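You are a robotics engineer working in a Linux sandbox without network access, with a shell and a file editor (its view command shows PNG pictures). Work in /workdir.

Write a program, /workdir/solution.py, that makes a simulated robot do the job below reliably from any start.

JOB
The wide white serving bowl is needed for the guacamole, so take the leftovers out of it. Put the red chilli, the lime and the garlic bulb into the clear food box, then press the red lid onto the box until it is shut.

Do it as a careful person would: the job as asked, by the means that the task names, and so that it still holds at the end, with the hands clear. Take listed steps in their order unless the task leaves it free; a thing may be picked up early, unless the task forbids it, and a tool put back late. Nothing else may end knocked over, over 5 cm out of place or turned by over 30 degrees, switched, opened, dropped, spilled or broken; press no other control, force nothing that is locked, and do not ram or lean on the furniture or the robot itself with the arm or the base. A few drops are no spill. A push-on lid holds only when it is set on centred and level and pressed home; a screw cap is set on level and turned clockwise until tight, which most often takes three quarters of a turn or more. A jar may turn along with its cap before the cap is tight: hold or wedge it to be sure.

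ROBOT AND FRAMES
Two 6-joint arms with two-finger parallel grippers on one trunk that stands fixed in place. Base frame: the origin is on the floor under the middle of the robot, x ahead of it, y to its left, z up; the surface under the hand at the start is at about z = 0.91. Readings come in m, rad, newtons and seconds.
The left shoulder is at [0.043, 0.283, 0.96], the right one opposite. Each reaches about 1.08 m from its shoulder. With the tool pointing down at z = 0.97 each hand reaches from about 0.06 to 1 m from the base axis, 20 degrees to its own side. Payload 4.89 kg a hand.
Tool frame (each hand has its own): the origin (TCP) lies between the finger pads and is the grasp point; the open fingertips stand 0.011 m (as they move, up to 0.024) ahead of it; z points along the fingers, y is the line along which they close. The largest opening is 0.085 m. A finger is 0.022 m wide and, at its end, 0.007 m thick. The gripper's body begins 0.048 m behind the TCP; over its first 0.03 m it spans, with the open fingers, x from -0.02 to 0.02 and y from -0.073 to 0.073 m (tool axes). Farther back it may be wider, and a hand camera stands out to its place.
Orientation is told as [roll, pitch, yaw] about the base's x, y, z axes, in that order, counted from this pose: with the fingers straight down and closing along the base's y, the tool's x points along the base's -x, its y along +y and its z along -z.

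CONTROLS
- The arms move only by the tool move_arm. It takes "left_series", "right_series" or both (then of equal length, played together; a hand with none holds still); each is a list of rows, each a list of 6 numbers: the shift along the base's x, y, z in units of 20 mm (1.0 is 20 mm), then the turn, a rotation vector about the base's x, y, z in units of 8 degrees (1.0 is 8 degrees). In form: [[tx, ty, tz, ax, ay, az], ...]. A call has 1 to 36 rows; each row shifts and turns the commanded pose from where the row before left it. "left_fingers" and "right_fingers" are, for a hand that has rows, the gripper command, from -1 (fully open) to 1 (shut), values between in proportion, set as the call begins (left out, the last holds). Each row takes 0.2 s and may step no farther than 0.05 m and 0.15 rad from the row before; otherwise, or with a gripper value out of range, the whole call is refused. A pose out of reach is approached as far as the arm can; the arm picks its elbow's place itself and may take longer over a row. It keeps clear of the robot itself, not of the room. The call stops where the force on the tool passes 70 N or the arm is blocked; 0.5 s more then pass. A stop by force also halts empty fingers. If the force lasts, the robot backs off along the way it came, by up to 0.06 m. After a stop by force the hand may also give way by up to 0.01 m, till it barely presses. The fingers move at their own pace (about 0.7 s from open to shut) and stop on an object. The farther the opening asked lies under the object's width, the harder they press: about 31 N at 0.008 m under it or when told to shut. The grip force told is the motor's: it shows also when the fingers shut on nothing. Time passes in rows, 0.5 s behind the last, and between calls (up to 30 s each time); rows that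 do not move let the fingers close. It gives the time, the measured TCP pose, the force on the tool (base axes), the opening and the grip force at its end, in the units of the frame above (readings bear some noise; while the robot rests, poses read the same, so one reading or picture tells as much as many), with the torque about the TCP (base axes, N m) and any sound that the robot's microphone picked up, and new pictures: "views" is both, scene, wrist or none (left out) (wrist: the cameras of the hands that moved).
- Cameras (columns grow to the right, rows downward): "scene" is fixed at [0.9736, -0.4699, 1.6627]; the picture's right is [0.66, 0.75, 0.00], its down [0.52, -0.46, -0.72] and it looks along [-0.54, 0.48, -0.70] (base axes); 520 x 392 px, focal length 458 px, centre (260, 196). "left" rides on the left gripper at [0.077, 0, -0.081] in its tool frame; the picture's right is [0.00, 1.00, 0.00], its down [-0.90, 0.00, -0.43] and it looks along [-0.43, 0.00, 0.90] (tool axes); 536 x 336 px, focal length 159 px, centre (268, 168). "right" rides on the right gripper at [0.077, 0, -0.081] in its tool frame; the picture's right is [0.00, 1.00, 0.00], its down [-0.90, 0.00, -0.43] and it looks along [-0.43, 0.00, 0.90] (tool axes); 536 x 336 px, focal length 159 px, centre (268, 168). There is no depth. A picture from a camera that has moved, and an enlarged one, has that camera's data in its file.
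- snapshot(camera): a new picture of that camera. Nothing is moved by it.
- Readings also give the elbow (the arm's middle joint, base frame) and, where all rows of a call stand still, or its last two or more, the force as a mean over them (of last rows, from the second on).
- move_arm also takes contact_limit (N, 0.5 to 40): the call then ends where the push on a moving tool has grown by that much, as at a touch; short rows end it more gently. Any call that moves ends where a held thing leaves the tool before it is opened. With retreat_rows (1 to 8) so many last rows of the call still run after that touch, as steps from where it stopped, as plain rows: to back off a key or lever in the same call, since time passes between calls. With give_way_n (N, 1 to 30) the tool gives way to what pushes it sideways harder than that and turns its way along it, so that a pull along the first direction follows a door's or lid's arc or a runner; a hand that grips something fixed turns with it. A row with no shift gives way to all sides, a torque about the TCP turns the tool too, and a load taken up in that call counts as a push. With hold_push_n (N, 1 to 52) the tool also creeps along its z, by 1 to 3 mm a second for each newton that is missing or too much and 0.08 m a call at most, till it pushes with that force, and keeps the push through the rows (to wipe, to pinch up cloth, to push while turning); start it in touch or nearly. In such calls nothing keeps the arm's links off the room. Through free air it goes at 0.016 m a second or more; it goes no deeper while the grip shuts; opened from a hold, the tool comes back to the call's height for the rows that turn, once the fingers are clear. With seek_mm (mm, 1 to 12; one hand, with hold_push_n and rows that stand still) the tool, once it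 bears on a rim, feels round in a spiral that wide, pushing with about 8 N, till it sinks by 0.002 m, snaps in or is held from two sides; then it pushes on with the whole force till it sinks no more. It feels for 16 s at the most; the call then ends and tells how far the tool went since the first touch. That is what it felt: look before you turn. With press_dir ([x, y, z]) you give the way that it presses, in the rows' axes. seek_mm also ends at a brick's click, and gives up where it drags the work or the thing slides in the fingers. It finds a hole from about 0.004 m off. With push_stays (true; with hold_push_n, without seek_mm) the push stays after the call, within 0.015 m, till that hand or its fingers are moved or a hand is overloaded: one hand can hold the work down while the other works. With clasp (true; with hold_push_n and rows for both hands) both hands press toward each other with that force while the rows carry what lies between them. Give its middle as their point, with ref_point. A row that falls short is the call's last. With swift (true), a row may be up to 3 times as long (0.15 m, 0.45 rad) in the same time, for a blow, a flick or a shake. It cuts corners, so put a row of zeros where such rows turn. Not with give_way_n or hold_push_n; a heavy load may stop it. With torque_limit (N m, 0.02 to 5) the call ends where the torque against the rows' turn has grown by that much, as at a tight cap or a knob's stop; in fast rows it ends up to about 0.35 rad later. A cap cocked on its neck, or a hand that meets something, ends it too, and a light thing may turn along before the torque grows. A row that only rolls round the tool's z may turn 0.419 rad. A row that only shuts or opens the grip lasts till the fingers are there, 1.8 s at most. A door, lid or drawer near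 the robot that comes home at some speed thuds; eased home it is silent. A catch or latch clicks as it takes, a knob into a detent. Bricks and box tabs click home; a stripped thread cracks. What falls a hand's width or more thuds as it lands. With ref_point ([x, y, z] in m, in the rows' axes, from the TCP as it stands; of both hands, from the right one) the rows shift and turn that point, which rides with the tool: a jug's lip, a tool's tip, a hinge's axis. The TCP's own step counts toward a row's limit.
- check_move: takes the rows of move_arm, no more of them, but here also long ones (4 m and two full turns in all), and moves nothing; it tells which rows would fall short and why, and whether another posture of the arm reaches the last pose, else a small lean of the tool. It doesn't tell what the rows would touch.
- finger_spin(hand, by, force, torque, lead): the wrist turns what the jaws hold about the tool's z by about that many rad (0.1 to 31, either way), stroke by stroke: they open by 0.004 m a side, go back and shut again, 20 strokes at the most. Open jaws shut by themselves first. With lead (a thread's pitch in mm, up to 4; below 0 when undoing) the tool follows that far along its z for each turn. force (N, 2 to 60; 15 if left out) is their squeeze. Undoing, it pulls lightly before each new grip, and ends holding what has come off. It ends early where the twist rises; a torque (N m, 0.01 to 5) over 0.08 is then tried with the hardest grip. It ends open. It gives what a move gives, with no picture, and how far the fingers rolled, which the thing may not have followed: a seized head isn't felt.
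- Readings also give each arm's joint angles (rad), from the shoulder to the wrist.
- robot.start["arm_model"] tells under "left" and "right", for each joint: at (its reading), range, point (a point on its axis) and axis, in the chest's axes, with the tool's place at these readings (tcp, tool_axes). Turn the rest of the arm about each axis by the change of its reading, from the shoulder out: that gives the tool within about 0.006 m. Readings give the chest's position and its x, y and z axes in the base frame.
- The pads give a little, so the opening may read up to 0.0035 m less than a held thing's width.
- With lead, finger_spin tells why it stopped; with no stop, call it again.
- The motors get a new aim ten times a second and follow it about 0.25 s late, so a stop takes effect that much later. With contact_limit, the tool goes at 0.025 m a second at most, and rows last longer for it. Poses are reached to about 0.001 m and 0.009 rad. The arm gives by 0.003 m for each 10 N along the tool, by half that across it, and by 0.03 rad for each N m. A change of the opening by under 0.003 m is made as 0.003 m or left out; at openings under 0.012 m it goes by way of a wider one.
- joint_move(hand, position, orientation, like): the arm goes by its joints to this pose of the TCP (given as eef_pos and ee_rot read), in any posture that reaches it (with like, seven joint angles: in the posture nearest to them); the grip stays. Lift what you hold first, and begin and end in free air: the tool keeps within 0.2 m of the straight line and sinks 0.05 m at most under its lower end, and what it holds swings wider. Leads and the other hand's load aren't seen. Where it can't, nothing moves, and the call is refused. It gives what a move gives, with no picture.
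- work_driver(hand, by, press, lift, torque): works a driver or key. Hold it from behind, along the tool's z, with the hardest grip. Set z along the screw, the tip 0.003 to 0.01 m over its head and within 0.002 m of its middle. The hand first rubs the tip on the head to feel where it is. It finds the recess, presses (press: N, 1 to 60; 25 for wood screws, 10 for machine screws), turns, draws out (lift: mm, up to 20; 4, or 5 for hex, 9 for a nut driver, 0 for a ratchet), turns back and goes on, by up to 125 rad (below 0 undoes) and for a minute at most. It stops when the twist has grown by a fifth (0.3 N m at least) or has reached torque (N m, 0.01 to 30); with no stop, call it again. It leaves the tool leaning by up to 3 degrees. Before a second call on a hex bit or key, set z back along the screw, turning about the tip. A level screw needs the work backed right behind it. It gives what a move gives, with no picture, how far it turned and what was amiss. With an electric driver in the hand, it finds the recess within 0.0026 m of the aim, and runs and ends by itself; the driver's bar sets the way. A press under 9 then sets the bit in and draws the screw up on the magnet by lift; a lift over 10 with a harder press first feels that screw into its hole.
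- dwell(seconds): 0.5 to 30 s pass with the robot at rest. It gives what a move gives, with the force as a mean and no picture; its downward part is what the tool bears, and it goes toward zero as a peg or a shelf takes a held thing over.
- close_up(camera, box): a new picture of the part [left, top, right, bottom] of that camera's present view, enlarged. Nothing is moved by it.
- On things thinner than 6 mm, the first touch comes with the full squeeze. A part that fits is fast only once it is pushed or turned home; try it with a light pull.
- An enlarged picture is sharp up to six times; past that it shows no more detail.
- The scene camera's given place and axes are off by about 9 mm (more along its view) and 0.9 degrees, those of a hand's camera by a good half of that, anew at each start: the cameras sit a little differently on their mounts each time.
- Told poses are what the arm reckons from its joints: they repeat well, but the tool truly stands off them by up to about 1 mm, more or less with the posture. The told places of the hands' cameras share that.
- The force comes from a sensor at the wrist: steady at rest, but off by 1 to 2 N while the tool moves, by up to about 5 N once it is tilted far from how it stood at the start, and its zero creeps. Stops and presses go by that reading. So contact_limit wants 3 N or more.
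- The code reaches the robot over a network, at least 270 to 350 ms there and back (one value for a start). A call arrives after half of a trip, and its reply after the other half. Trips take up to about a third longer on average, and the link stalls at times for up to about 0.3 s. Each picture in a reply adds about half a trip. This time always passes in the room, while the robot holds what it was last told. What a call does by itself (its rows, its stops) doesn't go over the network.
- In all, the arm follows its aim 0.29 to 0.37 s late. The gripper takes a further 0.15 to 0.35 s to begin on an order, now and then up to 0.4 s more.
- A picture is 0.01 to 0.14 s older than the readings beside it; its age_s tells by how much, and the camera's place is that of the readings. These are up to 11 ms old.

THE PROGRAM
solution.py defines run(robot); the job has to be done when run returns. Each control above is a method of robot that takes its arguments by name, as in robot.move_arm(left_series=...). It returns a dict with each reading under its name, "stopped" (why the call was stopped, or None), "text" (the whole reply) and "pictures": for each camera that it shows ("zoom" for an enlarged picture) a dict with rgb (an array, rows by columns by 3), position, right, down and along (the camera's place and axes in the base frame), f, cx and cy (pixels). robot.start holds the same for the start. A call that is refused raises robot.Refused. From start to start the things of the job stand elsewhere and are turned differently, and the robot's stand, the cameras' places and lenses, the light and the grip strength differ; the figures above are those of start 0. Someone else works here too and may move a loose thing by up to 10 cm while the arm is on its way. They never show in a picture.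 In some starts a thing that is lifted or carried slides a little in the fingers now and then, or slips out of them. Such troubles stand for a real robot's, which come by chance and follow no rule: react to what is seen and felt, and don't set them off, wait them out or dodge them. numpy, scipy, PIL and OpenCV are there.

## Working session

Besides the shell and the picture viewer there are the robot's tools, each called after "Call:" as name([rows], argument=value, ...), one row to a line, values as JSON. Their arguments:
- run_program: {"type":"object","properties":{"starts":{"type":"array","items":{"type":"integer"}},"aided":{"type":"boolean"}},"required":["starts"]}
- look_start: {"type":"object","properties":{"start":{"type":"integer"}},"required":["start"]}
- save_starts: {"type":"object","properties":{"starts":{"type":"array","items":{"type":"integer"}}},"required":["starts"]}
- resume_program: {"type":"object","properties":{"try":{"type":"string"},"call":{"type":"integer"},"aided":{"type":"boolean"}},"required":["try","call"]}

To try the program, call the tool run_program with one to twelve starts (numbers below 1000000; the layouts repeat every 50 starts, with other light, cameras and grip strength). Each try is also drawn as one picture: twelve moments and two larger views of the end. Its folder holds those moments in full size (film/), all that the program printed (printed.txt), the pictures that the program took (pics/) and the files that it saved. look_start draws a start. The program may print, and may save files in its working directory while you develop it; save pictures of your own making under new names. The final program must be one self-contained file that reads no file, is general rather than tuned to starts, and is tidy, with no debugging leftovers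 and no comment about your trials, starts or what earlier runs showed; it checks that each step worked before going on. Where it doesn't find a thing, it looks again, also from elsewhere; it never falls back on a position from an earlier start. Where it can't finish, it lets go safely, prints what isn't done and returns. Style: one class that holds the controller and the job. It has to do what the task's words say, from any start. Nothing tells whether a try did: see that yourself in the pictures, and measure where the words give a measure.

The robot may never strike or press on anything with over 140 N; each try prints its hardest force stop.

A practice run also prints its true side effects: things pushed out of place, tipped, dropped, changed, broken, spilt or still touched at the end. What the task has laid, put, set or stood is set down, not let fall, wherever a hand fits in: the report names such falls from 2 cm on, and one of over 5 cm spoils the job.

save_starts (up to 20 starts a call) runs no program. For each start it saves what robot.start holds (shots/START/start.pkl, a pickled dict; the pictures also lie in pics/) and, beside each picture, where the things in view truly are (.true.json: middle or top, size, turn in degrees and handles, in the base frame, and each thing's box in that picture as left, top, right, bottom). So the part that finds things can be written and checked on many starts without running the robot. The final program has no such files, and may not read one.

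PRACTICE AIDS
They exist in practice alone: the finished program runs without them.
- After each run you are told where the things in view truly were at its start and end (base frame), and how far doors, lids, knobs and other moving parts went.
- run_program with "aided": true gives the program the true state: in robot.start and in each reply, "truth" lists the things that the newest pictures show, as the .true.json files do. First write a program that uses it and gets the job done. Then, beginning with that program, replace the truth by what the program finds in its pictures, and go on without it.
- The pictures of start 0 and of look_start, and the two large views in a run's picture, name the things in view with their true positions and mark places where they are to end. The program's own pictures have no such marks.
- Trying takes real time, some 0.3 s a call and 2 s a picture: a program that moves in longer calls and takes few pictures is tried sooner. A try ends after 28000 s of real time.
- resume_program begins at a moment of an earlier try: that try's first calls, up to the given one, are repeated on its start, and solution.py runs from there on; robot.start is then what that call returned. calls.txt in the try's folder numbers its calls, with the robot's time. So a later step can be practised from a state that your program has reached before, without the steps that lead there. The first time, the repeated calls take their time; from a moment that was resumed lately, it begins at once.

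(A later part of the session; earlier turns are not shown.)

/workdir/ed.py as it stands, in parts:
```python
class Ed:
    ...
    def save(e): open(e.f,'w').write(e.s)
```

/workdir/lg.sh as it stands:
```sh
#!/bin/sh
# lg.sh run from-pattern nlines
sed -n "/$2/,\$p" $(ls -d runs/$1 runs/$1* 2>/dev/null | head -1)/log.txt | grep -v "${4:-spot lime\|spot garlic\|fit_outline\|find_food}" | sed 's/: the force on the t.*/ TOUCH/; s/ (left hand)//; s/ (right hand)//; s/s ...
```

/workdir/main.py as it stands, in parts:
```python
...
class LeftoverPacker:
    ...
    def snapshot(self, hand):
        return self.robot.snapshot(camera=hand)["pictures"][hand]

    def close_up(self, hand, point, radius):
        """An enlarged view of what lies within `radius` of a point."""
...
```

```bash
cd /workdir && for s in 13 15 40; do echo "=== $s"; ./lg.sh 038_start$s "> pick (chilli" 62 "fit_outline|THING" | cut -c1-200; done
```

```text
=== 13
> pick (chilli,left) #28
#29 t=69.1 l rows=26 [0.6263, 0.2241, 1.0462] [0.0, 0.004, 1.136] w=0.0336/0.1 F=[0.3, -0.1, 0.4]  
= spot chilli -> {centre=[0.6403, 0.2506, 0.9266] axis=[-0.4262, -0.9046, -0.0084] bow=[0.2198, -0.0985, 0.0] error=0.0009}
#31 t=74.4 l rows=19 [0.6284, 0.2258, 0.9579] [0.0, 0.004, 1.136] w=0.0336/0.1 F=[0.3, 0.1, 0.7]  
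#32 t=77.2 l rows=9 [0.6274, 0.2258, 0.9459] [0.0, 0.004, 1.136] w=0.0336/0.1 F=[0.5, 0.3, 0.6]  
TRUE chilli ([0.638, 0.249, 0.931], -114.0, 11)
#33 t=79.0 l rows=1 [0.6277, 0.2255, 0.9461] [-0.002, 0.004, 1.133] w=0.0165/7.3 F=[1.5, -1.0, 0.7]  
TRUE chilli ([0.643, 0.246, 0.925], -100.0, 125)
TRUE lime ([0.612, 0.265, 0.941], -33.0, 30)
TRUE garlic bulb ([0.678, 0.281, 0.949], 150.0, 34)
#34 t=82.3 l rows=9 [0.6276, 0.2263, 1.0454] [0.0, 0.005, 1.136] w=0.0183/0.1 F=[-0.1, -0.1, 0.0] row 9: the held thing lefe 
TRUE chilli ([0.643, 0.246, 0.925], -100.0, 126)
#35 t=83.8 l rows=1 [0.6278, 0.2263, 1.0458] [0.0, 0.005, 1.136] w=0.0333/0.0 F=[0.1, -0.1, -0.2]  
#36 t=85.0 l rows=1 [0.6278, 0.2262, 1.045] [0.0, 0.005, 1.136] w=0.0333/0.0 F=[0.1, 0.1, 0.2]  
= pick chilli -> False
> find_food (chilli,bowl) #36
#37 t=87.0 l rows=5 [0.6636, 0.3027, 1.1086] [0.0, 0.007, 1.136] w=0.0333/0.0 F=[0.1, -0.4, -0.6]  
= fit_outline bowl -> {position=[0.6407, 0.2494, 1.0095] axes=R(h=33.1,z=[0.0, 0.0, 1.0]) share=0.9282 sure=True}
= spot chilli -> {centre=[0.6431, 0.2444, 0.9263] axis=[-0.1834, -0.9829, -0.0165] bow=[0.5915, -0.0835, 0.0] error=0.0004}
= spot lime -> {centre=[0.6147, 0.264, 0.9403] axis=[-0.7662, 0.6425, -0.0064] bow=[-0.0, -0.0, 0.0] error=0.0005}
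= spot garlic bulb -> {centre=[0.6818, 0.2818, 0.9487] axis=[0.5928, 0.8053, 0.0] bow=[-0.0, 0.0, 0.0] error=0.0008}
= find_food chilli -> None
= plan_grasp chilli -> {score=0.0004 position=[0.6395, 0.2187, 0.9442] axes=R(h=-100.6,z=[0.0, 0.0, -1.0]) opening=0.0330 width=0.0170 room=0.0044}
> pick (chilli,left) #39
#40 t=90.2 l rows=5 [0.6385, 0.2202, 1.0445] [0.002, 0.009, 1.388] w=0.0333/0.0 F=[0.4, -0.1, 0.8]  
= spot chilli -> {centre=[0.6425, 0.2426, 0.9261] axis=[-0.1947, -0.9797, -0.0472] bow=[0.65, -0.0871, 0.0] error=0.0004}
#42 t=95.5 l rows=19 [0.6388, 0.2193, 0.9561] [0.002, 0.01, 1.388] w=0.0333/0.2 F=[0.0, 0.2, 0.5]  
#43 t=98.2 l rows=9 [0.6389, 0.2193, 0.9439] [0.002, 0.01, 1.388] w=0.0333/0.0 F=[0.4, 0.1, 0.7]  
TRUE chilli ([0.639, 0.248, 0.925], -91.0, 123)
#44 t=99.9 l rows=1 [0.6389, 0.2193, 0.9439] [0.002, 0.01, 1.388] w=0.0153/0.5 F=[0.1, 0.3, 0.8]  
#45 t=101.1 l rows=1 [0.6389, 0.2193, 0.9439] [0.002, 0.01, 1.388] w=0.0153/0.1 F=[0.1, 0.2, 0.8]  
TRUE chilli ([0.64, 0.248, 0.925], -91.0, 124)
#46 t=103.2 l rows=1 [0.6389, 0.2192, 0.9439] [0.002, 0.009, 1.388] w=0.0141/15.1 F=[0.2, 0.2, 3.1]  
TRUE chilli ([0.639, 0.248, 1.025], -91.0, 124)
#47 t=105.9 l rows=9 [0.6382, 0.2193, 1.0437] [0.002, 0.01, 1.388] w=0.0141/14.4 F=[0.3, -0.3, -0.3]  
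= pick chilli -> True
> place () #47
= plan_release  -> {cost=0.0272 position=[0.4395, 0.1391, 0.9575] over=[0.4395, 0.1391, 1.0129] axes=R(h=-82.3,z=[0.0, 0.0, -1.0]) opening=0.0231 fall=0.0166 perch=0.0000 local=[-0.004, 0.002, 0.0]}
TRUE chilli ([0.42, 0.253, 1.06], -73.0, 123)
#48 t=108.6 l rows=8 [0.4279, 0.2264, 1.0792] [0.002, 0.007, 1.702] w=0.0141/14.5 F=[0.0, 0.2, -0.1]  
TRUE chilli ([0.421, 0.253, 1.048], -73.0, 123)
#49 t=109.7 l rows=1 [0.4283, 0.226, 1.0665] [0.002, 0.007, 1.7] w=0.0141/14.9 F=[-0.1, 0.4, 0.5]  
= fit_outline box -> {position=[0.4373, 0.1675, 0.968] axes=R(h=97.3,z=[0.0, 0.0, 1.0]) share=0.9530 sure=True}
= spot lime -> None
= spot garlic bulb -> None
= spot chilli -> None
= plan_release  -> {cost=0.0270 position=[0.4396, 0.1388, 0.9575] over=[0.4396, 0.1388, 1.0129] axes=R(h=-82.6,z=[0.0, 0.0, -1.0]) opening=0.0231 fall=0.0166 perch=0.0000 local=[-0.004, 0.002, 0.0]}
TRUE chilli ([0.431, 0.168, 0.994], -73.0, 123)
#53 t=113.5 l rows=6 [0.4385, 0.1403, 1.0124] [0.002, 0.007, 1.702] w=0.0141/14.8 F=[-0.5, -0.1, 0.8]  
= fit_outline box -> {position=[0.4374, 0.1679, 0.968] axes=R(h=97.1,z=[0.0, 0.0, 1.0]) share=0.9515 sure=True}
TRUE chilli ([0.431, 0.168, 0.937], -73.0, 123)
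#55 t=117.7 l rows=14 [0.4385, 0.1407, 0.9559] [0.002, 0.007, 1.702] w=0.0141/14.8 F=[0.0, 0.0, 0.4]  
TRUE chilli ([0.433, 0.167, 0.921], -72.0, 131)
#56 t=119.2 l rows=1 [0.4385, 0.1407, 0.956] [0.002, 0.007, 1.702] w=0.0231/0.1 F=[0.0, 0.1, 0.5]  
#57 t=121.4 l rows=6 [0.4381, 0.141, 1.0115] [0.002, 0.007, 1.702] w=0.0231/0.1 F=[0.0, 0.2, -0.4]  
= place  -> True
> find_food (chilli,box) #57
#58 t=123.5 l rows=6 [0.4285, 0.226, 1.0651] [0.002, 0.007, 1.702] w=0.0231/0.0 F=[0.5, -0.3, 0.5]  
= fit_outline box -> {position=[0.4372, 0.1675, 0.968] axes=R(h=97.4,z=[0.0, 0.0, 1.0]) share=0.9539 sure=True}
= spot chilli -> {centre=[0.434, 0.1644, 0.9226] axis=[0.2906, -0.9565, -0.0259] bow=[0.5429, 0.1946, 0.0] error=0.0003}
= spot lime -> None
= spot garlic bulb -> None
=== 15
> pick (chilli,left) #28
#29 t=68.3 l rows=25 [0.6726, 0.1227, 1.0456] [0.002, 0.002, 1.112] w=0.0337/0.1 F=[0.3, -0.2, 0.4]  
= spot chilli -> {centre=[0.688, 0.1524, 0.9265] axis=[-0.4465, -0.8947, 0.0104] bow=[0.185, -0.0885, 0.0] error=0.0008}
#31 t=73.6 l rows=19 [0.6746, 0.1263, 0.9578] [0.002, 0.002, 1.11] w=0.0337/0.1 F=[-0.2, 0.2, 0.5]  
#32 t=76.3 l rows=9 [0.6744, 0.1259, 0.9448] [0.002, 0.002, 1.11] w=0.0337/0.1 F=[-0.2, -0.4, 0.5]  
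TRUE chilli ([0.686, 0.15, 0.931], -117.0, 12)
TRUE lime ([0.661, 0.175, 0.942], -35.0, 10)
TRUE garlic bulb ([0.726, 0.187, 0.952], 167.0, 33)
#33 t=78.7 l rows=1 [0.674, 0.126, 0.9451] [-0.002, 0.003, 1.113] w=0.0148/0.1 F=[0.0, -0.2, 0.3] row 1: the held thing lefe 
#34 t=79.8 l rows=1 [0.674, 0.1259, 0.9451] [-0.002, 0.003, 1.113] w=0.0148/0.7 F=[-0.2, 0.0, 0.3]  
#35 t=81.3 l rows=1 [0.6742, 0.1257, 0.9451] [-0.002, 0.004, 1.11] w=0.014/13.1 F=[1.1, -0.6, 0.3]  
TRUE chilli ([0.685, 0.151, 1.03], -113.0, 14)
TRUE lime ([0.661, 0.176, 0.942], -37.0, 9)
TRUE garlic bulb ([0.726, 0.181, 0.949], 140.0, 29)
#36 t=84.0 l rows=9 [0.6737, 0.1261, 1.0448] [-0.002, 0.004, 1.113] w=0.0137/11.7 F=[-0.2, 0.1, -0.5]  
= pick chilli -> True
> place () #36
= plan_release  -> {cost=0.0242 position=[0.752, -0.1081, 0.9585] over=[0.752, -0.1081, 1.0132] axes=R(h=-84.6,z=[0.14, 0.01, -0.99]) opening=0.0227 fall=0.0173 perch=0.0000 local=[-0.004, -0.008, 0.0
TRUE chilli ([0.733, 0.006, 1.065], -81.0, 14)
#37 t=86.5 l rows=7 [0.7375, -0.0209, 1.0798] [-0.003, 0.0, 1.668] w=0.0137/11.3 F=[0.0, 0.5, 0.0]  
TRUE chilli ([0.734, 0.006, 1.053], -81.0, 14)
#38 t=87.6 l rows=1 [0.7376, -0.0208, 1.0676] [-0.003, 0.002, 1.667] w=0.0137/12.5 F=[0.0, 0.0, 0.1]  
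= fit_outline box -> {position=[0.7459, -0.0794, 0.968] axes=R(h=95.8,z=[0.0, 0.0, 1.0]) share=0.9733 sure=True}
= spot lime -> None
= spot garlic bulb -> None
= spot chilli -> None
= plan_release  -> {cost=0.0239 position=[0.7538, -0.1094, 0.9585] over=[0.7538, -0.1094, 1.0132] axes=R(h=-84.3,z=[0.14, 0.01, -0.99]) opening=0.0227 fall=0.0173 perch=0.0000 local=[-0.004, -0.008, 0
TRUE chilli ([0.75, -0.083, 0.999], -81.0, 7)
THING striped chopping board [1.047, -0.265, 0.922] [0.5, 0.332, 0.025] [0.91, 0.935]
#42 t=91.3 l rows=6 [0.7519, -0.1094, 1.0142] [-0.141, 0.007, 1.669] w=0.0137/11.6 F=[-0.4, -0.6, 0.1]  
TRUE chilli ([0.75, -0.082, 0.999], -81.0, 7)
= fit_outline box -> {position=[0.7453, -0.0795, 0.968] axes=R(h=96.0,z=[0.0, 0.0, 1.0]) share=0.9167 sure=True}
TRUE chilli ([0.75, -0.082, 0.944], -81.0, 7)
#44 t=95.4 l rows=14 [0.7525, -0.1087, 0.9592] [-0.141, 0.009, 1.669] w=0.0137/11.6 F=[-0.2, -0.3, 0.3]  
TRUE chilli ([0.76, -0.081, 0.921], -78.0, 130)
#45 t=96.9 l rows=1 [0.7525, -0.1087, 0.959] [-0.141, 0.009, 1.669] w=0.0229/0.1 F=[-0.1, -0.1, 0.3]  
TRUE chilli ([0.76, -0.081, 0.922], -78.0, 130)
#46 t=99.0 l rows=6 [0.7524, -0.1087, 1.0134] [-0.14, 0.009, 1.669] w=0.0229/0.1 F=[0.0, -0.5, -0.4]  
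= place  -> True
> find_food (chilli,box) #46
#47 t=101.1 l rows=6 [0.7383, -0.0219, 1.0676] [0.0, 0.007, 1.674] w=0.0229/0.1 F=[-0.2, -0.4, 0.2]  
= fit_outline box -> {position=[0.7457, -0.0795, 0.968] axes=R(h=95.8,z=[0.0, 0.0, 1.0]) share=0.9737 sure=True}
= spot chilli -> {centre=[0.7597, -0.0818, 0.9226] axis=[0.2007, -0.9794, -0.0206] bow=[0.5734, 0.1432, 0.0] error=0.0003}
= spot lime -> None
= spot garlic bulb -> None
= find_food chilli -> None
> tuck (chilli,0.0040) #49
#50 t=106.7 l rows=15 [0.7321, -0.0837, 1.0162] [-0.004, 0.0, 0.103] w=0.0295/0.0 F=[-0.2, -0.2, 0.4]  
#51 t=111.4 l rows=19 [0.7322, -0.0838, 0.9411] [-0.004, 0.0, 0.105] w=0.0295/0.0 F=[0.1, -0.1, 0.5]  
TRUE chilli ([0.765, -0.081, 0.922], -79.0, 130)
#52 t=114.1 l rows=9 [0.7491, -0.0816, 0.9409] [-0.004, 0.0, 0.105] w=0.0295/0.1 F=[-0.3, 0.3, 0.2]  
#53 t=115.2 l rows=1 [0.7469, -0.082, 0.9413] [-0.004, 0.0, 0.105] w=0.0295/0.1 F=[-0.1, -0.1, 0.2]  
#54 t=117.2 l rows=6 [0.7463, -0.0819, 1.0164] [-0.004, 0.0, 0.105] w=0.0295/0.1 F=[0.0, -0.1, -0.2]  
= tuck chilli -> True
> find_food (chilli,box) #54
#55 t=120.7 l rows=13 [0.7563, -0.0225, 1.0682] [-0.002, 0.004, 1.374] w=0.0295/0.0 F=[-0.1, -0.4, 0.1]  
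= fit_outline box -> {position=[0.7458, -0.0794, 0.968] axes=R(h=95.8,z=[0.0, 0.0, 1.0]) share=0.9605 sure=True}
= spot chilli -> {centre=[0.7645, -0.0813, 0.9225] axis=[0.164, -0.9863, -0.0159] bow=[0.5808, 0.1217, 0.0] error=0.0004}
= spot lime -> None
= spot garlic bulb -> None
= find_food chilli -> None
> tuck (chilli,0.0110) #57
=== 40
> pick (chilli,left) #28
#29 t=67.8 l rows=25 [0.6719, 0.1728, 1.0457] [0.005, 0.002, 1.108] w=0.0337/0.1 F=[0.5, 0.7, -0.4]  
= spot chilli -> {centre=[0.688, 0.2017, 0.9267] axis=[-0.4526, -0.8917, -0.0112] bow=[0.2018, -0.0984, 0.0] error=0.0011}
#31 t=73.1 l rows=19 [0.6741, 0.1754, 0.9571] [0.005, 0.002, 1.107] w=0.0337/0.0 F=[-0.3, 0.4, 0.0]  
#32 t=75.8 l rows=9 [0.6742, 0.1752, 0.9442] [0.003, 0.002, 1.107] w=0.0337/0.0 F=[0.6, 0.7, -0.4]  
TRUE chilli ([0.685, 0.2, 0.931], -117.0, 8)
TRUE lime ([0.661, 0.228, 0.942], -53.0, 16)
#33 t=78.5 l rows=1 [0.6738, 0.1759, 0.9444] [0.003, 0.0, 1.11] w=0.0167/1.8 F=[0.5, 0.2, 0.1] row 1: the held thing lefe 
TRUE chilli ([0.686, 0.2, 0.931], -116.0, 9)
#34 t=79.2 l rows=1 [0.6738, 0.1758, 0.9444] [0.003, 0.0, 1.11] w=0.0152/0.0 F=[-0.1, 0.1, -0.4] row 1: the held thing lefe 
#35 t=81.0 l rows=1 [0.6739, 0.1757, 0.9444] [0.002, 0.0, 1.11] w=0.0136/7.0 F=[0.3, 0.1, -0.3]  
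TRUE chilli ([0.685, 0.2, 1.031], -114.0, 9)
TRUE garlic bulb ([0.727, 0.233, 0.949], 155.0, 37)
#36 t=83.7 l rows=9 [0.6737, 0.1762, 1.0444] [0.002, 0.0, 1.11] w=0.0136/6.0 F=[0.4, 0.1, -0.3]  
= pick chilli -> True
> place () #36
= plan_release  -> {cost=0.0260 position=[0.4673, 0.1021, 0.9575] over=[0.4673, 0.1021, 1.0125] axes=R(h=-93.7,z=[0.0, 0.0, -1.0]) opening=0.0226 fall=0.0170 perch=0.0000 local=[-0.004, -0.002, 0.0]}
TRUE chilli ([0.472, 0.216, 1.065], -91.0, 9)
#37 t=86.3 l rows=8 [0.4702, 0.1898, 1.0788] [0.005, -0.001, 1.51] w=0.0136/5.7 F=[0.1, 0.4, -0.2]  
TRUE chilli ([0.472, 0.216, 1.053], -91.0, 9)
#38 t=87.4 l rows=1 [0.4705, 0.1898, 1.0667] [0.005, -0.001, 1.51] w=0.0136/5.9 F=[-0.5, 0.6, 0.2]  
= fit_outline box -> {position=[0.4678, 0.1332, 0.968] axes=R(h=85.3,z=[0.0, 0.0, 1.0]) share=0.8931 sure=True}
= spot lime -> None
= spot garlic bulb -> None
= spot chilli -> {centre=[0.471, 0.215, 1.0465] axis=[-0.0819, -0.9922, 0.0937] bow=[0.3469, -0.02, -0.0007] error=0.0005}
= plan_release  -> {cost=0.0249 position=[0.4593, 0.1087, 0.9604] over=[0.4593, 0.1087, 1.0208] axes=R(h=-93.2,z=[-0.11, -0.09, -0.99]) opening=0.0226 fall=0.0116 perch=0.0000 local=[-0.002, 0.01, 0.0
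TRUE chilli ([0.458, 0.134, 1.004], -90.0, 17)
#42 t=91.0 l rows=6 [0.4581, 0.1088, 1.0202] [0.107, 0.096, 1.52] w=0.0136/6.1 F=[0.2, 0.3, -0.5]  
= fit_outline box -> {position=[0.4681, 0.134, 0.968] axes=R(h=85.1,z=[0.0, 0.0, 1.0]) share=0.9789 sure=True}
TRUE chilli ([0.458, 0.134, 0.944], -90.0, 17)
#44 t=95.6 l rows=16 [0.4587, 0.1086, 0.9599] [0.105, 0.096, 1.52] w=0.0136/5.3 F=[0.3, -0.4, 0.4]  
TRUE chilli ([0.468, 0.132, 0.921], -81.0, 129)
#45 t=97.1 l rows=1 [0.4586, 0.1087, 0.9599] [0.105, 0.096, 1.52] w=0.0229/0.1 F=[0.4, -0.4, 0.6]  
#46 t=99.4 l rows=7 [0.4581, 0.1089, 1.0196] [0.105, 0.096, 1.52] w=0.0229/0.1 F=[-0.2, 0.1, -0.7]  
= place  -> True
> find_food (chilli,box) #46
#47 t=101.3 l rows=5 [0.4706, 0.1909, 1.0663] [0.004, 0.002, 1.517] w=0.0229/0.1 F=[-0.1, 0.1, -0.4]  
= fit_outline box -> {position=[0.4677, 0.1332, 0.968] axes=R(h=85.2,z=[0.0, 0.0, 1.0]) share=0.9265 sure=True}
= spot chilli -> {centre=[0.4686, 0.1261, 0.9227] axis=[0.1211, -0.9922, -0.028] bow=[0.6203, 0.0966, -0.0] error=0.0009}
= spot lime -> None
= spot garlic bulb -> None
= find_food chilli -> None
> tuck (chilli,0.0040) #49
#50 t=107.0 l rows=16 [0.451, 0.1272, 1.0134] [0.004, 0.209, -0.08] w=0.0299/0.0 F=[0.1, 0.2, 0.6]  
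#51 t=111.3 l rows=17 [0.451, 0.1276, 0.9469] [0.004, 0.211, -0.08] w=0.0299/0.1 F=[0.0, 0.0, 0.3]  
TRUE chilli ([0.47, 0.131, 0.921], -85.0, 129)
TRUE food box ([0.469, 0.133, 0.94], 85.0, 0)
#52 t=113.5 l rows=13 [0.4601, 0.1263, 0.9482] [0.004, 0.211, -0.08] w=0.0299/0.1 F=[-0.6, -0.3, 0.1] row 7 TOUCH
#53 t=114.6 l rows=1 [0.4567, 0.1266, 0.9471] [0.004, 0.211, -0.08] w=0.0299/0.0 F=[-0.5, -0.2, -0.4]  
#54 t=116.5 l rows=5 [0.4567, 0.1264, 1.0139] [0.004, 0.209, -0.08] w=0.0299/0.0 F=[0.1, 0.2, -0.3]  
= tuck chilli -> True
> find_food (chilli,box) #54
#55 t=118.4 l rows=5 [0.5236, 0.1281, 1.0672] [0.003, 0.0, -0.08] w=0.0299/0.1 F=[-0.2, 0.0, 0.1]  
= fit_outline box -> {position=[0.4685, 0.1324, 0.968] axes=R(h=85.3,z=[0.0, 0.0, 1.0]) share=0.9054 sure=True}
= spot chilli -> {centre=[0.4699, 0.1268, 0.9227] axis=[0.0709, -0.9975, -0.0025] bow=[0.7271, 0.0743, -0.0] error=0.0012}
= spot lime -> None
= spot garlic bulb -> None
= find_food chilli -> None
> tuck (chilli,0.0110) #57
#58 t=121.7 l rows=5 [0.4533, 0.128, 1.0144] [0.005, 0.21, -0.08] w=0.0299/0.0 F=[0.4, -0.1, 0.1]  
#59 t=126.2 l rows=18 [0.4536, 0.1277, 0.9438] [0.005, 0.21, -0.08] w=0.0299/0.0 F=[-0.3, -0.2, -0.2]  
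TRUE chilli ([0.491, 0.13, 0.921], -93.0, 129)
```

```bash
cd /workdir && cat > solution.py <<'EOF'
def run(robot):
    print(robot.start["left_width"], robot.start["left_finger_force"], robot.start.get("stopped"))
EOF
sed -n 30,40p runs/038_start15/calls.txt | cut -c1-200
```

```text
30 68.6 s close_up
31 73.6 s move_arm
32 76.3 s move_arm
33 78.7 s move_arm
34 79.8 s move_arm
35 81.3 s move_arm
36 84.0 s move_arm
37 86.5 s move_arm
38 87.6 s move_arm
39 87.9 s close_up
40 88.3 s close_up
```

Call:
resume_program(try="038_start15", call=34, aided=true)

```text
start 15: the program ran to its end; ended at 80 s after 0 calls; force stops 0; side effects: chilli broken; chilli is still touched; picture: runs/039_start15/film.png
truly, at the start (base frame, m): chilli middle [0.694, 0.154, 0.928], turned -108.0 degrees; food box middle [0.746, -0.08, 0.94], turned 96.0 degrees; lime middle [0.665, 0.177, 0.941], turned -34.0 degrees; garlic bulb middle [0.645, 0.133, 0.948], turned -41.0 degrees; serving bowl middle [0.69, 0.15, 0.96], turned -90.0 degrees; lid middle [0.466, -0.26, 0.918], turned -90.0 degrees; potato masher middle [0.71, 0.52, 0.94], turned -90.0 degrees
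truly, at the end (base frame, m): chilli middle [0.686, 0.15, 0.931], turned -117.0 degrees; food box middle [0.746, -0.08, 0.94], turned 96.0 degrees; lime middle [0.661, 0.175, 0.942], turned -35.0 degrees; garlic bulb middle [0.726, 0.187, 0.952], turned 167.0 degrees; serving bowl middle [0.69, 0.15, 0.96], turned -90.0 degrees; third worktop cupboard drawer middle [0.635, 0.06, 0.761], slid to 0.0 (shut 0.0, open 0.34); blue glass mixing bowl middle [1.057, 0.081, 0.964], turned -90.0 degrees; fork middle [0.79, 0.52, 0.921], turned -90.0 degrees; potato masher middle [0.71, 0.52, 0.94], turned -90.0 degrees; lid middle [0.466, -0.26, 0.918], turned -90.0 degrees; steel measuring spoon middle [0.845, 0.52, 0.919], turned -90.0 degrees
truly, parts that move: third worktop cupboard drawer slides from 0 (shut) to 340 (open) mm: 0 at the start, 0 to 0 on the way, 0 at the end
0.0148 0.9 None
```

Call:
resume_program(try="038_start40", call=34, aided=true)

```text
start 40: the program ran to its end; ended at 79 s after 0 calls; force stops 0; side effects: chilli broken; picture: runs/040_start40/film.png
truly, at the start (base frame, m): chilli middle [0.694, 0.204, 0.928], turned -108.0 degrees; food box middle [0.468, 0.134, 0.94], turned 85.0 degrees; lime middle [0.665, 0.227, 0.941], turned -34.0 degrees; garlic bulb middle [0.645, 0.183, 0.948], turned -41.0 degrees; lid middle [0.512, -0.21, 0.918], turned -90.0 degrees; serving bowl middle [0.69, 0.2, 0.96], turned -90.0 degrees
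truly, at the end (base frame, m): chilli middle [0.686, 0.2, 0.931], turned -116.0 degrees; food box middle [0.468, 0.134, 0.94], turned 85.0 degrees; lime middle [0.661, 0.228, 0.942], turned -53.0 degrees; garlic bulb middle [0.727, 0.233, 0.949], turned 154.0 degrees; serving bowl middle [0.69, 0.2, 0.96], turned -90.0 degrees; third worktop cupboard drawer middle [0.635, 0.11, 0.761], slid to 0.0 (shut 0.0, open 0.34); scored avocado cube middle [0.944, -0.036, 0.951], turned 103.0 degrees; scored avocado cube middle [0.942, -0.059, 0.953], turned 103.0 degrees; scored avocado cube middle [0.975, -0.03, 0.95], turned 103.0 degrees; scored avocado cube middle [0.947, -0.08, 0.956], turned 103.0 degrees; big avocado half middle [0.964, -0.053, 0.955], turned 103.0 degrees; blue glass mixing bowl middle [1.057, 0.131, 0.964], turned -90.0 degrees; fork middle [0.79, 0.57, 0.921], turned -90.0 degrees; scored avocado cube middle [0.97, -0.079, 0.952], turned 103.0 degrees; potato masher middle [0.71, 0.57, 0.94], turned -90.0 degrees; scored avocado cube middle [0.961, -0.098, 0.96], turned 103.0 degrees
truly, parts that move: third worktop cupboard drawer slides from 0 (shut) to 340 (open) mm: 0 at the start, 0 to 0 on the way, 0 at the end
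0.0152 0.1 stopped in row 1 (left hand): the held thing left the tool; the commanded pose is now the measured one
```

Call:
resume_program(try="038_start13", call=45, aided=true)

```text
start 13: the program ran to its end; ended at 101 s after 0 calls; force stops 0; side effects: chilli broken; chilli is still touched; picture: runs/041_start13/film.png
truly, at the start (base frame, m): chilli middle [0.644, 0.254, 0.928], turned -108.0 degrees; food box middle [0.437, 0.168, 0.94], turned -83.0 degrees; lime middle [0.615, 0.277, 0.941], turned -34.0 degrees; garlic bulb middle [0.595, 0.233, 0.948], turned -41.0 degrees; lid middle [0.459, -0.16, 0.918], turned -90.0 degrees; serving bowl middle [0.64, 0.25, 0.96], turned -90.0 degrees; potato masher middle [0.66, 0.62, 0.94], turned -90.0 degrees; fork middle [0.74, 0.62, 0.921], turned -90.0 degrees
truly, at the end (base frame, m): chilli middle [0.639, 0.248, 0.925], turned -91.0 degrees; food box middle [0.437, 0.168, 0.94], turned -83.0 degrees; lime middle [0.612, 0.265, 0.941], turned -33.0 degrees; garlic bulb middle [0.678, 0.281, 0.949], turned 150.0 degrees; serving bowl middle [0.64, 0.25, 0.96], turned -90.0 degrees; big avocado half middle [0.914, -0.003, 0.955], turned 103.0 degrees; blue glass mixing bowl middle [1.007, 0.181, 0.964], turned -90.0 degrees; scored avocado cube middle [0.92, -0.029, 0.952], turned 103.0 degrees; scored avocado cube middle [0.911, -0.048, 0.96], turned 103.0 degrees; fork middle [0.74, 0.62, 0.921], turned -90.0 degrees; potato masher middle [0.66, 0.62, 0.94], turned -90.0 degrees; steel measuring spoon middle [0.795, 0.62, 0.919], turned -90.0 degrees; lid middle [0.459, -0.16, 0.918], turned -90.0 degrees; scored avocado cube middle [0.941, -0.098, 0.953], turned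 97.0 degrees; black phone middle [0.778, -0.204, 0.914], turned -85.0 degrees
0.0153 0.7 None
```

Call:
resume_program(try="038_start15", call=32, aided=true)

```text
start 15: the program ran to its end; ended at 76 s after 0 calls; force stops 0; side effects: none; picture: runs/042_start15/film.png
truly, at the start (base frame, m): chilli middle [0.694, 0.154, 0.928], turned -108.0 degrees; food box middle [0.746, -0.08, 0.94], turned 96.0 degrees; lime middle [0.665, 0.177, 0.941], turned -34.0 degrees; garlic bulb middle [0.645, 0.133, 0.948], turned -41.0 degrees; serving bowl middle [0.69, 0.15, 0.96], turned -90.0 degrees; lid middle [0.466, -0.26, 0.918], turned -90.0 degrees; potato masher middle [0.71, 0.52, 0.94], turned -90.0 degrees
truly, at the end (base frame, m): chilli middle [0.688, 0.15, 0.931], turned -115.0 degrees; food box middle [0.746, -0.08, 0.94], turned 96.0 degrees; lime middle [0.663, 0.177, 0.942], turned -35.0 degrees; garlic bulb middle [0.726, 0.187, 0.953], turned 168.0 degrees; serving bowl middle [0.69, 0.15, 0.96], turned -90.0 degrees; third worktop cupboard drawer middle [0.635, 0.06, 0.761], slid to 0.0 (shut 0.0, open 0.34); blue glass mixing bowl middle [1.057, 0.081, 0.964], turned -90.0 degrees; fork middle [0.79, 0.52, 0.921], turned -90.0 degrees; potato masher middle [0.71, 0.52, 0.94], turned -90.0 degrees; lid middle [0.466, -0.26, 0.918], turned -90.0 degrees; steel measuring spoon middle [0.845, 0.52, 0.919], turned -90.0 degrees
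truly, parts that move: third worktop cupboard drawer slides from 0 (shut) to 340 (open) mm: 0 at the start, 0 to 0 on the way, 0 at the end
0.0337 0.1 None
```

Call:
resume_program(try="038_start40", call=33, aided=true)

```text
start 40: the program ran to its end; ended at 79 s after 0 calls; force stops 0; side effects: chilli broken; picture: runs/043_start40/film.png
truly, at the start (base frame, m): chilli middle [0.694, 0.204, 0.928], turned -108.0 degrees; food box middle [0.468, 0.134, 0.94], turned 85.0 degrees; lime middle [0.665, 0.227, 0.941], turned -34.0 degrees; garlic bulb middle [0.645, 0.183, 0.948], turned -41.0 degrees; lid middle [0.512, -0.21, 0.918], turned -90.0 degrees; serving bowl middle [0.69, 0.2, 0.96], turned -90.0 degrees
truly, at the end (base frame, m): chilli middle [0.686, 0.2, 0.931], turned -116.0 degrees; food box middle [0.468, 0.134, 0.94], turned 85.0 degrees; lime middle [0.661, 0.228, 0.942], turned -53.0 degrees; garlic bulb middle [0.727, 0.233, 0.949], turned 154.0 degrees; serving bowl middle [0.69, 0.2, 0.96], turned -90.0 degrees; third worktop cupboard drawer middle [0.635, 0.11, 0.761], slid to 0.0 (shut 0.0, open 0.34); scored avocado cube middle [0.944, -0.036, 0.951], turned 103.0 degrees; scored avocado cube middle [0.942, -0.059, 0.953], turned 103.0 degrees; scored avocado cube middle [0.975, -0.03, 0.95], turned 103.0 degrees; scored avocado cube middle [0.947, -0.08, 0.956], turned 103.0 degrees; big avocado half middle [0.964, -0.053, 0.955], turned 103.0 degrees; blue glass mixing bowl middle [1.057, 0.131, 0.964], turned -90.0 degrees; fork middle [0.79, 0.57, 0.921], turned -90.0 degrees; scored avocado cube middle [0.97, -0.079, 0.952], turned 103.0 degrees; potato masher middle [0.71, 0.57, 0.94],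 turned -90.0 degrees; scored avocado cube middle [0.961, -0.098, 0.96], turned 103.0 degrees
truly, parts that move: third worktop cupboard drawer slides from 0 (shut) to 340 (open) mm: 0 at the start, 0 to 0 on the way, 0 at the end
0.0167 1.9 stopped in row 1 (left hand): the held thing left the tool; the commanded pose is now the measured one
```

Call:
resume_program(try="038_start13", call=33, aided=true)

```text
start 13: the program ran to its end; ended at 79 s after 0 calls; force stops 0; side effects: chilli is still touched; picture: runs/044_start13/film.png
truly, at the start (base frame, m): chilli middle [0.644, 0.254, 0.928], turned -108.0 degrees; food box middle [0.437, 0.168, 0.94], turned -83.0 degrees; lime middle [0.615, 0.277, 0.941], turned -34.0 degrees; garlic bulb middle [0.595, 0.233, 0.948], turned -41.0 degrees; lid middle [0.459, -0.16, 0.918], turned -90.0 degrees; serving bowl middle [0.64, 0.25, 0.96], turned -90.0 degrees; potato masher middle [0.66, 0.62, 0.94], turned -90.0 degrees; fork middle [0.74, 0.62, 0.921], turned -90.0 degrees
truly, at the end (base frame, m): chilli middle [0.638, 0.249, 0.931], turned -115.0 degrees; food box middle [0.437, 0.168, 0.94], turned -83.0 degrees; lime middle [0.614, 0.276, 0.941], turned -35.0 degrees; garlic bulb middle [0.678, 0.281, 0.949], turned 152.0 degrees; serving bowl middle [0.64, 0.25, 0.96], turned -90.0 degrees; big avocado half middle [0.914, -0.003, 0.955], turned 103.0 degrees; blue glass mixing bowl middle [1.007, 0.181, 0.964], turned -90.0 degrees; scored avocado cube middle [0.92, -0.029, 0.952], turned 103.0 degrees; fork middle [0.74, 0.62, 0.921], turned -90.0 degrees; potato masher middle [0.66, 0.62, 0.94], turned -90.0 degrees; scored avocado cube middle [0.911,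 -0.048, 0.96], turned 103.0 degrees; steel measuring spoon middle [0.795, 0.62, 0.919], turned -90.0 degrees; lid middle [0.459, -0.16, 0.918], turned -90.0 degrees
0.0165 7.7 None
```

```bash
cd /workdir && cat > solution.py <<'EOF'
import numpy as np
def run(robot):
    h="left"
    def go(w=None, d=(0,0,0)):
        kw = {} if w is None else {h+"_fingers": 1-2*w/0.085}
        return robot.move_arm(**{h+"_series": [[*(np.array(d)/0.02).tolist(),0,0,0]]}, **kw)
    def show(r, t0):
        print(f"{r['t']-t0:.1f}s {r['left_width']*1000:.1f}/{r['left_finger_force']}" + "S" * bool(r["stopped"]), end=" | ")
    yaw = robot.start["left_ee_rot"][2]; side = np.array([-np.sin(yaw), np.cos(yaw), 0])
    r = robot.check_move(left_series=[[0,0,0,0,0,0]]); print(list(r.keys()))
    t0 = robot.start["t"]
    for k in range(10):
        r = go(0.015, (0,0,0.0001*(-1)**k)); show(r, t0)
        for _ in range(4):
            r = robot.close_up(camera="left", box=[0,0,100,60]) if False else robot.dwell(seconds=0.5); show(r, t0)
        print()
        go(0.0337); r = go(None, side*0.003*(1 if k%4 in (0,3) else -1)); t0 = r["t"]
EOF
```

```text
(no output)
```

Call:
resume_program(try="038_start15", call=32, aided=true)

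```text
start 15: the program ran to its end; ended at 171 s after 71 calls; force stops 0; side effects: chilli broken; picture: runs/045_start15/film.png
truly, at the start (base frame, m): chilli middle [0.694, 0.154, 0.928], turned -108.0 degrees; food box middle [0.746, -0.08, 0.94], turned 96.0 degrees; lime middle [0.665, 0.177, 0.941], turned -34.0 degrees; garlic bulb middle [0.645, 0.133, 0.948], turned -41.0 degrees; serving bowl middle [0.69, 0.15, 0.96], turned -90.0 degrees; lid middle [0.466, -0.26, 0.918], turned -90.0 degrees; potato masher middle [0.71, 0.52, 0.94], turned -90.0 degrees
truly, at the end (base frame, m): chilli middle [0.679, 0.153, 0.925], turned -108.0 degrees; food box middle [0.746, -0.08, 0.94], turned 96.0 degrees; lime middle [0.66, 0.175, 0.942], turned -37.0 degrees; garlic bulb middle [0.728, 0.18, 0.949], turned 151.0 degrees; serving bowl middle [0.69, 0.15, 0.96], turned -90.0 degrees; third worktop cupboard drawer middle [0.635, 0.06, 0.761], slid to 0.0 (shut 0.0, open 0.34); blue glass mixing bowl middle [1.057, 0.081, 0.964], turned -90.0 degrees; lid middle [0.466, -0.26, 0.918], turned -90.0 degrees
truly, parts that move: third worktop cupboard drawer slides from 0 (shut) to 340 (open) mm: 0 at the start, 0 to 0 on the way, 0 at the end
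['stopped', 'text', 'every row is in reach', 'truth', 'pictures']
2.7s 14.8/0.2S | 4.0s 14.8/0.6 | 5.3s 14.8/0.7 | 6.6s 14.8/0.3 | 7.9s 14.8/0.1 | 
1.5s 14.8/0.6 | 2.8s 14.8/0.3 | 4.1s 15.1/0.5 | 5.3s 15.1/0.8 | 6.6s 15.1/0.0 | 
1.5s 14.8/0.0 | 2.8s 14.8/0.1 | 4.1s 14.8/0.0 | 5.4s 14.8/0.0 | 6.7s 14.8/0.2 | 
1.7s 14.8/0.2 | 3.0s 14.8/0.1 | 4.3s 14.8/0.0 | 5.6s 14.8/0.0 | 6.9s 14.8/0.1 | 
1.5s 14.8/0.0 | 2.8s 14.8/0.1 | 4.1s 14.8/0.2 | 5.4s 14.8/0.1 | 6.6s 14.8/0.0 | 
1.5s 15.1/0.3 | 2.7s 14.8/0.4 | 4.0s 14.8/0.1 | 5.3s 14.8/0.2 | 6.6s 14.8/0.6 | 
1.5s 14.8/0.0 | 2.7s 14.8/0.0 | 4.0s 14.8/0.0 | 5.3s 14.8/0.1 | 6.6s 14.8/0.0 | 
1.5s 15.1/0.5 | 2.8s 15.1/0.7 | 4.1s 15.1/1.1 | 5.3s 15.1/0.7 | 6.6s 15.1/1.5 | 
1.5s 15.1/0.2 | 2.8s 15.1/0.5 | 4.1s 15.1/0.5 | 5.4s 15.1/0.9 | 6.7s 15.1/0.4 | 
1.5s 15.1/0.8 | 2.7s 15.7/0.3 | 4.0s 15.7/0.0 | 5.3s 15.1/0.4 | 6.6s 15.1/0.2 |
```

```bash
cd /workdir && cat > dev/tc.py <<'EOF'
import numpy as np
N = 1
def run(robot):
    t0 = robot.start["t"]
    def show(r):
        print(f"{r['t']-t0:.1f}s {r['left_width']*1000:.1f}/{r['left_finger_force']} {r['left_contact_force']}" + "S" * bool(r["stopped"]), end=" | ")
    yaw = robot.start["left_ee_rot"][2]; along = np.array([np.cos(yaw), np.sin(yaw), 0])
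    rows = lambda n: [[*(along*0.03*(-1)**k).tolist(),0,0,0] for k in range(n)]
    r = robot.move_arm(left_series=rows(N), left_fingers=1-2*0.015/0.085); show(r)
    for _ in range(3):
        r = robot.snapshot(camera="left")
        if "left_width" in r: show(r)
        else:
            r = robot.move_arm(left_series=rows(1)); show(r)
EOF
cp dev/tc.py solution.py
```

```text
(no output)
```

Call:
resume_program(try="038_start15", call=32)

```text
start 15: the program ran to its end; ended at 84 s after 7 calls; force stops 0; side effects: chilli broken; chilli is still touched; picture: runs/046_start15/film.png
truly, at the start (base frame, m): chilli middle [0.694, 0.154, 0.928], turned -108.0 degrees; food box middle [0.746, -0.08, 0.94], turned 96.0 degrees; lime middle [0.665, 0.177, 0.941], turned -34.0 degrees; garlic bulb middle [0.645, 0.133, 0.948], turned -41.0 degrees; serving bowl middle [0.69, 0.15, 0.96], turned -90.0 degrees; lid middle [0.466, -0.26, 0.918], turned -90.0 degrees; potato masher middle [0.71, 0.52, 0.94], turned -90.0 degrees
truly, at the end (base frame, m): chilli middle [0.686, 0.15, 0.931], turned -116.0 degrees; food box middle [0.746, -0.08, 0.94], turned 96.0 degrees; lime middle [0.661, 0.176, 0.942], turned -35.0 degrees; garlic bulb middle [0.726, 0.187, 0.952], turned 167.0 degrees; serving bowl middle [0.69, 0.15, 0.96], turned -89.0 degrees; third worktop cupboard drawer middle [0.635, 0.06, 0.761], slid to 0.0 (shut 0.0, open 0.34); blue glass mixing bowl middle [1.057, 0.081, 0.964], turned -90.0 degrees; lid middle [0.466, -0.26, 0.918], turned -90.0 degrees
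truly, parts that move: third worktop cupboard drawer slides from 0 (shut) to 340 (open) mm: 0 at the start, 0 to 0 on the way, 0 at the end
2.4s 14.8/0.4 [-0.2, -0.1, 0.3]S | 4.0s 14.8/0.9 [0.0, 0.0, 0.5] | 5.5s 14.8/0.7 [0.0, -0.9, 0.2] | 7.2s 14.8/0.6 [-1.1, -1.3, 0.6] |
```

```bash
cd /workdir && cat > solution.py <<'EOF'
import numpy as np
def run(robot):
    last = [robot.start["t"]]
    def fingers(w=None, quiet=False):
        kw = {} if w is None else {"left_fingers": 1-2*w/0.085}
        r = robot.move_arm(left_series=[[0,0,0,0,0,0]], **kw)
        if not quiet: print(f"{r['t']-last[0]:.1f}s {r['left_width']*1000:.1f}/{r['left_finger_force']}" + "S" * bool(r["stopped"]), end=" ")
        last[0] = r["t"]
        return r
    for a in np.arange(0.020, 0.0401, 0.0005):
        print(f"[{a*1000:.1f}]", end=" "); fingers(a); r = fingers(0.015); print("|", end=" ")
        if r["left_width"] < 0.0153: break
EOF
```

```text
(no output)
```

Call:
resume_program(try="038_start15", call=32)

```text
start 15: the program ran to its end; ended at 80 s after 2 calls; force stops 0; side effects: chilli broken; picture: runs/047_start15/film.png
truly, at the start (base frame, m): chilli middle [0.694, 0.154, 0.928], turned -108.0 degrees; food box middle [0.746, -0.08, 0.94], turned 96.0 degrees; lime middle [0.665, 0.177, 0.941], turned -34.0 degrees; garlic bulb middle [0.645, 0.133, 0.948], turned -41.0 degrees; serving bowl middle [0.69, 0.15, 0.96], turned -90.0 degrees; lid middle [0.466, -0.26, 0.918], turned -90.0 degrees; potato masher middle [0.71, 0.52, 0.94], turned -90.0 degrees
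truly, at the end (base frame, m): chilli middle [0.686, 0.151, 0.931], turned -115.0 degrees; food box middle [0.746, -0.08, 0.94], turned 96.0 degrees; lime middle [0.661, 0.176, 0.942], turned -34.0 degrees; garlic bulb middle [0.725, 0.188, 0.952], turned 168.0 degrees; serving bowl middle [0.69, 0.151, 0.96], turned -89.0 degrees; third worktop cupboard drawer middle [0.635, 0.06, 0.761], slid to 0.0 (shut 0.0, open 0.34); blue glass mixing bowl middle [1.057, 0.081, 0.964], turned -90.0 degrees; lid middle [0.466, -0.26, 0.918], turned -90.0 degrees
truly, parts that move: third worktop cupboard drawer slides from 0 (shut) to 340 (open) mm: 0 at the start, 0 to 0 on the way, 0 at the end
[20.0] 1.5s 20.3/0.0 2.4s 14.4/0.1S |
```

```bash
cd /workdir && cat > solution.py <<'EOF'
import numpy as np
from PIL import Image
def run(robot):
    def fingers(w=None):
        kw = {} if w is None else {"left_fingers": 1-2*w/0.085}
        r = robot.move_arm(left_series=[[0,0,0,0,0,0]], **kw)
        print(r["t"], r["left_width"], r["left_finger_force"], r["left_contact_force"], r["left_wrist_torque"], r["stopped"])
        z = robot.close_up(camera="left", box=[200, 150, 336, 270])["pictures"]["zoom"]["rgb"]
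        ims.append(z)
        return r
    ims = []
    for a in (0.0337, 0.024, 0.0205, 0.0173, 0.0142, 0.024):
        fingers(a)
    Image.fromarray(np.vstack([np.hstack(ims[:3]), np.hstack(ims[3:])])).save("seq.png")
EOF
```

```text
(no output)
```

Call:
resume_program(try="038_start15", call=32)

```text
start 15: the program ran to its end; ended at 88 s after 12 calls; force stops 0; side effects: none; picture: runs/048_start15/film.png
truly, at the start (base frame, m): chilli middle [0.694, 0.154, 0.928], turned -108.0 degrees; food box middle [0.746, -0.08, 0.94], turned 96.0 degrees; lime middle [0.665, 0.177, 0.941], turned -34.0 degrees; garlic bulb middle [0.645, 0.133, 0.948], turned -41.0 degrees; serving bowl middle [0.69, 0.15, 0.96], turned -90.0 degrees; lid middle [0.466, -0.26, 0.918], turned -90.0 degrees; potato masher middle [0.71, 0.52, 0.94], turned -90.0 degrees
truly, at the end (base frame, m): chilli middle [0.686, 0.15, 0.931], turned -117.0 degrees; food box middle [0.746, -0.08, 0.94], turned 96.0 degrees; lime middle [0.662, 0.176, 0.942], turned -35.0 degrees; garlic bulb middle [0.726, 0.187, 0.953], turned 168.0 degrees; serving bowl middle [0.69, 0.15, 0.96], turned -90.0 degrees; third worktop cupboard drawer middle [0.635, 0.06, 0.761], slid to 0.0 (shut 0.0, open 0.34); blue glass mixing bowl middle [1.057, 0.081, 0.964], turned -90.0 degrees; lid middle [0.466, -0.26, 0.918], turned -90.0 degrees
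truly, parts that move: third worktop cupboard drawer slides from 0 (shut) to 340 (open) mm: 0 at the start, 0 to 0 on the way, 0 at the end
77.4 0.0337 0.0 [0.0, -0.4, 0.4] [0.07, 0.0, 0.03] None
79.3 0.0245 0.1 [0.0, -0.2, 0.4] [0.03, -0.01, 0.03] None
81.5 0.0203 0.1 [0.1, -0.4, 0.4] [0.06, -0.01, 0.02] None
83.6 0.0176 0.1 [0.3, -0.5, 0.4] [0.07, 0.02, 0.02] None
85.7 0.0164 9.3 [0.3, -0.5, 0.5] [0.05, -0.02, -0.02] None
87.6 0.0236 0.1 [-0.1, -0.2, 0.4] [0.03, -0.04, 0.02] None
```

View /workdir/runs/048_start15/seq.png

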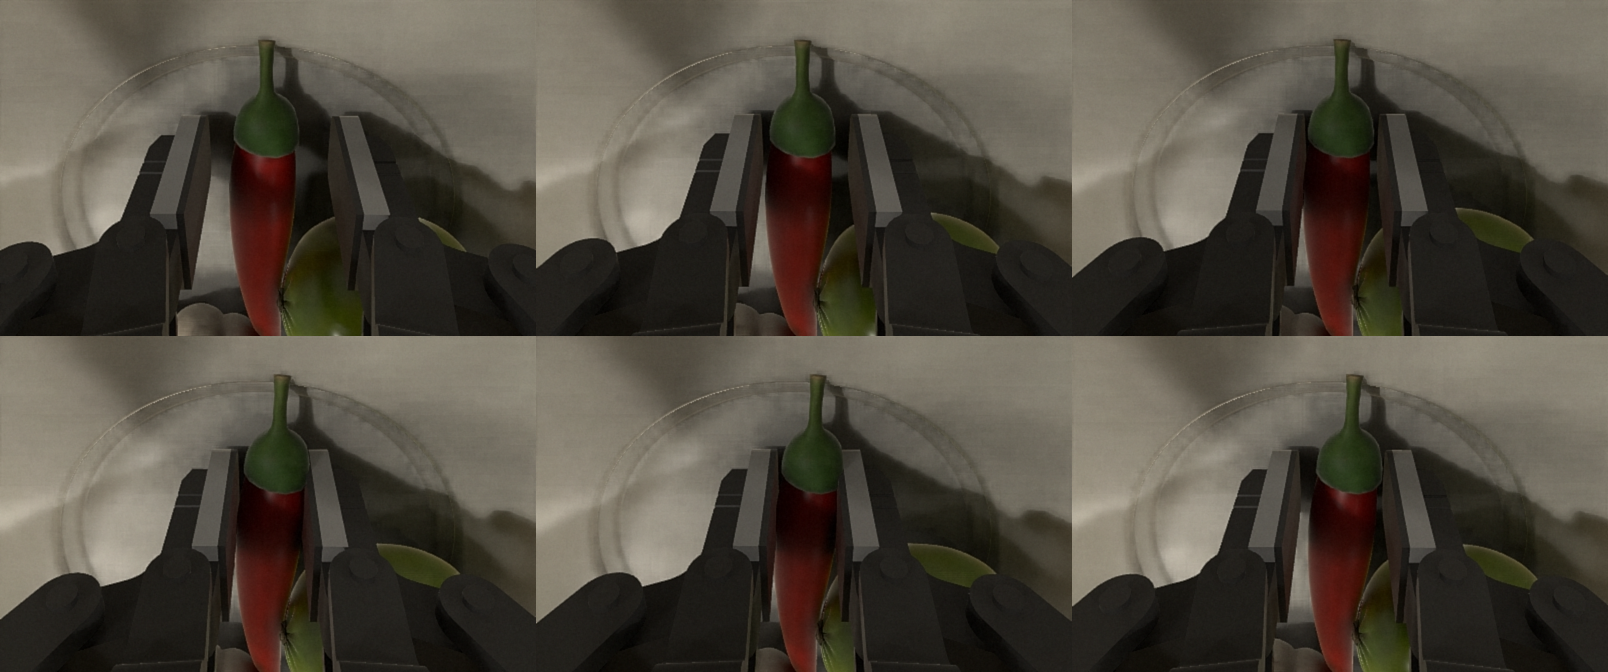

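```bash
cd /workdir && cat > solution.py <<'EOF'
import numpy as np
def run(robot):
    last = [robot.start["t"]]
    def fingers(w=None, n=0, quiet=False):
        kw = {} if w is None else {"left_fingers": 1-2*w/0.085}
        if n:
            r = robot.move_arm(left_series=[[0,0,0,0,0,0]]*n, right_series=[[0,0,0.3*(-1)**(k+int(last[0])),0,0,0] for k in range(n)], **kw)
        else:
            r = robot.move_arm(left_series=[[0,0,0,0,0,0]], **kw)
        if not quiet: print(f"{r['t']-last[0]:.1f}s {r['left_width']*1000:.1f}/{r['left_finger_force']}" + "S" * bool(r["stopped"]), end=" | ")
        last[0] = r["t"]
        return r
    for a in (0.014, 0.0135, 0.013, 0.0125, 0.012, 0.0115):
        print(a, end=": ")
        for n in (1, 2, 3, 4, 5, 6, 8, 12):
            fingers(0.022, quiet=True); fingers(a, n)
        print()
EOF
```

```text
(no output)
```

Call:
resume_program(try="038_start15", call=33)

```text
start 15: the program ran to its end; ended at 248 s after 96 calls; force stops 0; side effects: chilli broken; chilli is still touched; picture: runs/049_start15/film.png
truly, at the start (base frame, m): chilli middle [0.694, 0.154, 0.928], turned -108.0 degrees; food box middle [0.746, -0.08, 0.94], turned 96.0 degrees; lime middle [0.665, 0.177, 0.941], turned -34.0 degrees; garlic bulb middle [0.645, 0.133, 0.948], turned -41.0 degrees; serving bowl middle [0.69, 0.15, 0.96], turned -90.0 degrees; lid middle [0.466, -0.26, 0.918], turned -90.0 degrees; potato masher middle [0.71, 0.52, 0.94], turned -90.0 degrees
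truly, at the end (base frame, m): chilli middle [0.684, 0.156, 0.925], turned -107.0 degrees; food box middle [0.746, -0.08, 0.94], turned 96.0 degrees; lime middle [0.658, 0.17, 0.941], turned -35.0 degrees; garlic bulb middle [0.721, 0.186, 0.949], turned 159.0 degrees; serving bowl middle [0.69, 0.15, 0.96], turned -90.0 degrees; blue glass mixing bowl middle [1.057, 0.081, 0.964], turned -90.0 degrees; lid middle [0.466, -0.26, 0.918], turned -90.0 degrees
truly, parts that move: third worktop cupboard drawer slides from 0 (shut) to 340 (open) mm: 0 at the start, 0 to 0 on the way, 0 at the end
0.014: 1.8s 14.8/2.2 | 1.2s 14.8/0.9 | 1.5s 14.8/2.5 | 1.7s 14.8/1.6 | 1.9s 14.8/2.8 | 2.1s 14.8/1.4 | 2.5s 14.8/2.5 | 3.2s 14.8/0.8 | 
0.0135: 1.7s 14.4/2.9 | 1.3s 14.4/3.3 | 1.5s 14.4/3.8 | 2.2s 14.0/0.4S | 1.9s 14.8/4.4 | 2.1s 14.8/4.5 | 2.5s 14.8/4.3 | 3.3s 14.8/4.8 | 
0.013: 1.7s 14.8/4.3 | 2.0s 14.8/8.7 | 1.5s 14.8/5.1 | 2.6s 14.8/5.6 | 2.6s 14.8/5.6 | 2.1s 14.8/9.3 | 2.5s 14.8/5.5 | 3.3s 14.8/6.0 | 
0.0125: 1.7s 14.8/7.6 | 1.9s 14.8/8.3 | 1.5s 14.8/7.6 | 1.7s 14.8/8.3 | 1.9s 14.8/7.7 | 2.1s 14.8/7.7 | 2.5s 14.8/8.5 | 3.3s 14.8/8.4 | 
0.012: 1.7s 14.8/8.4 | 1.3s 14.8/8.3 | 1.5s 14.8/8.0 | 1.7s 14.8/8.0 | 1.9s 14.8/8.1 | 2.1s 14.8/8.3 | 2.5s 14.8/8.0 | 3.3s 14.4/8.5 | 
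0.0115: 1.7s 14.4/12.1 | 1.3s 14.4/11.4 | 1.5s 14.4/11.5 | 1.7s 14.4/11.2 | 1.9s 14.4/11.5 | 2.1s 14.4/10.6 | 2.5s 14.4/11.5 | 3.3s 14.4/11.2 |
```

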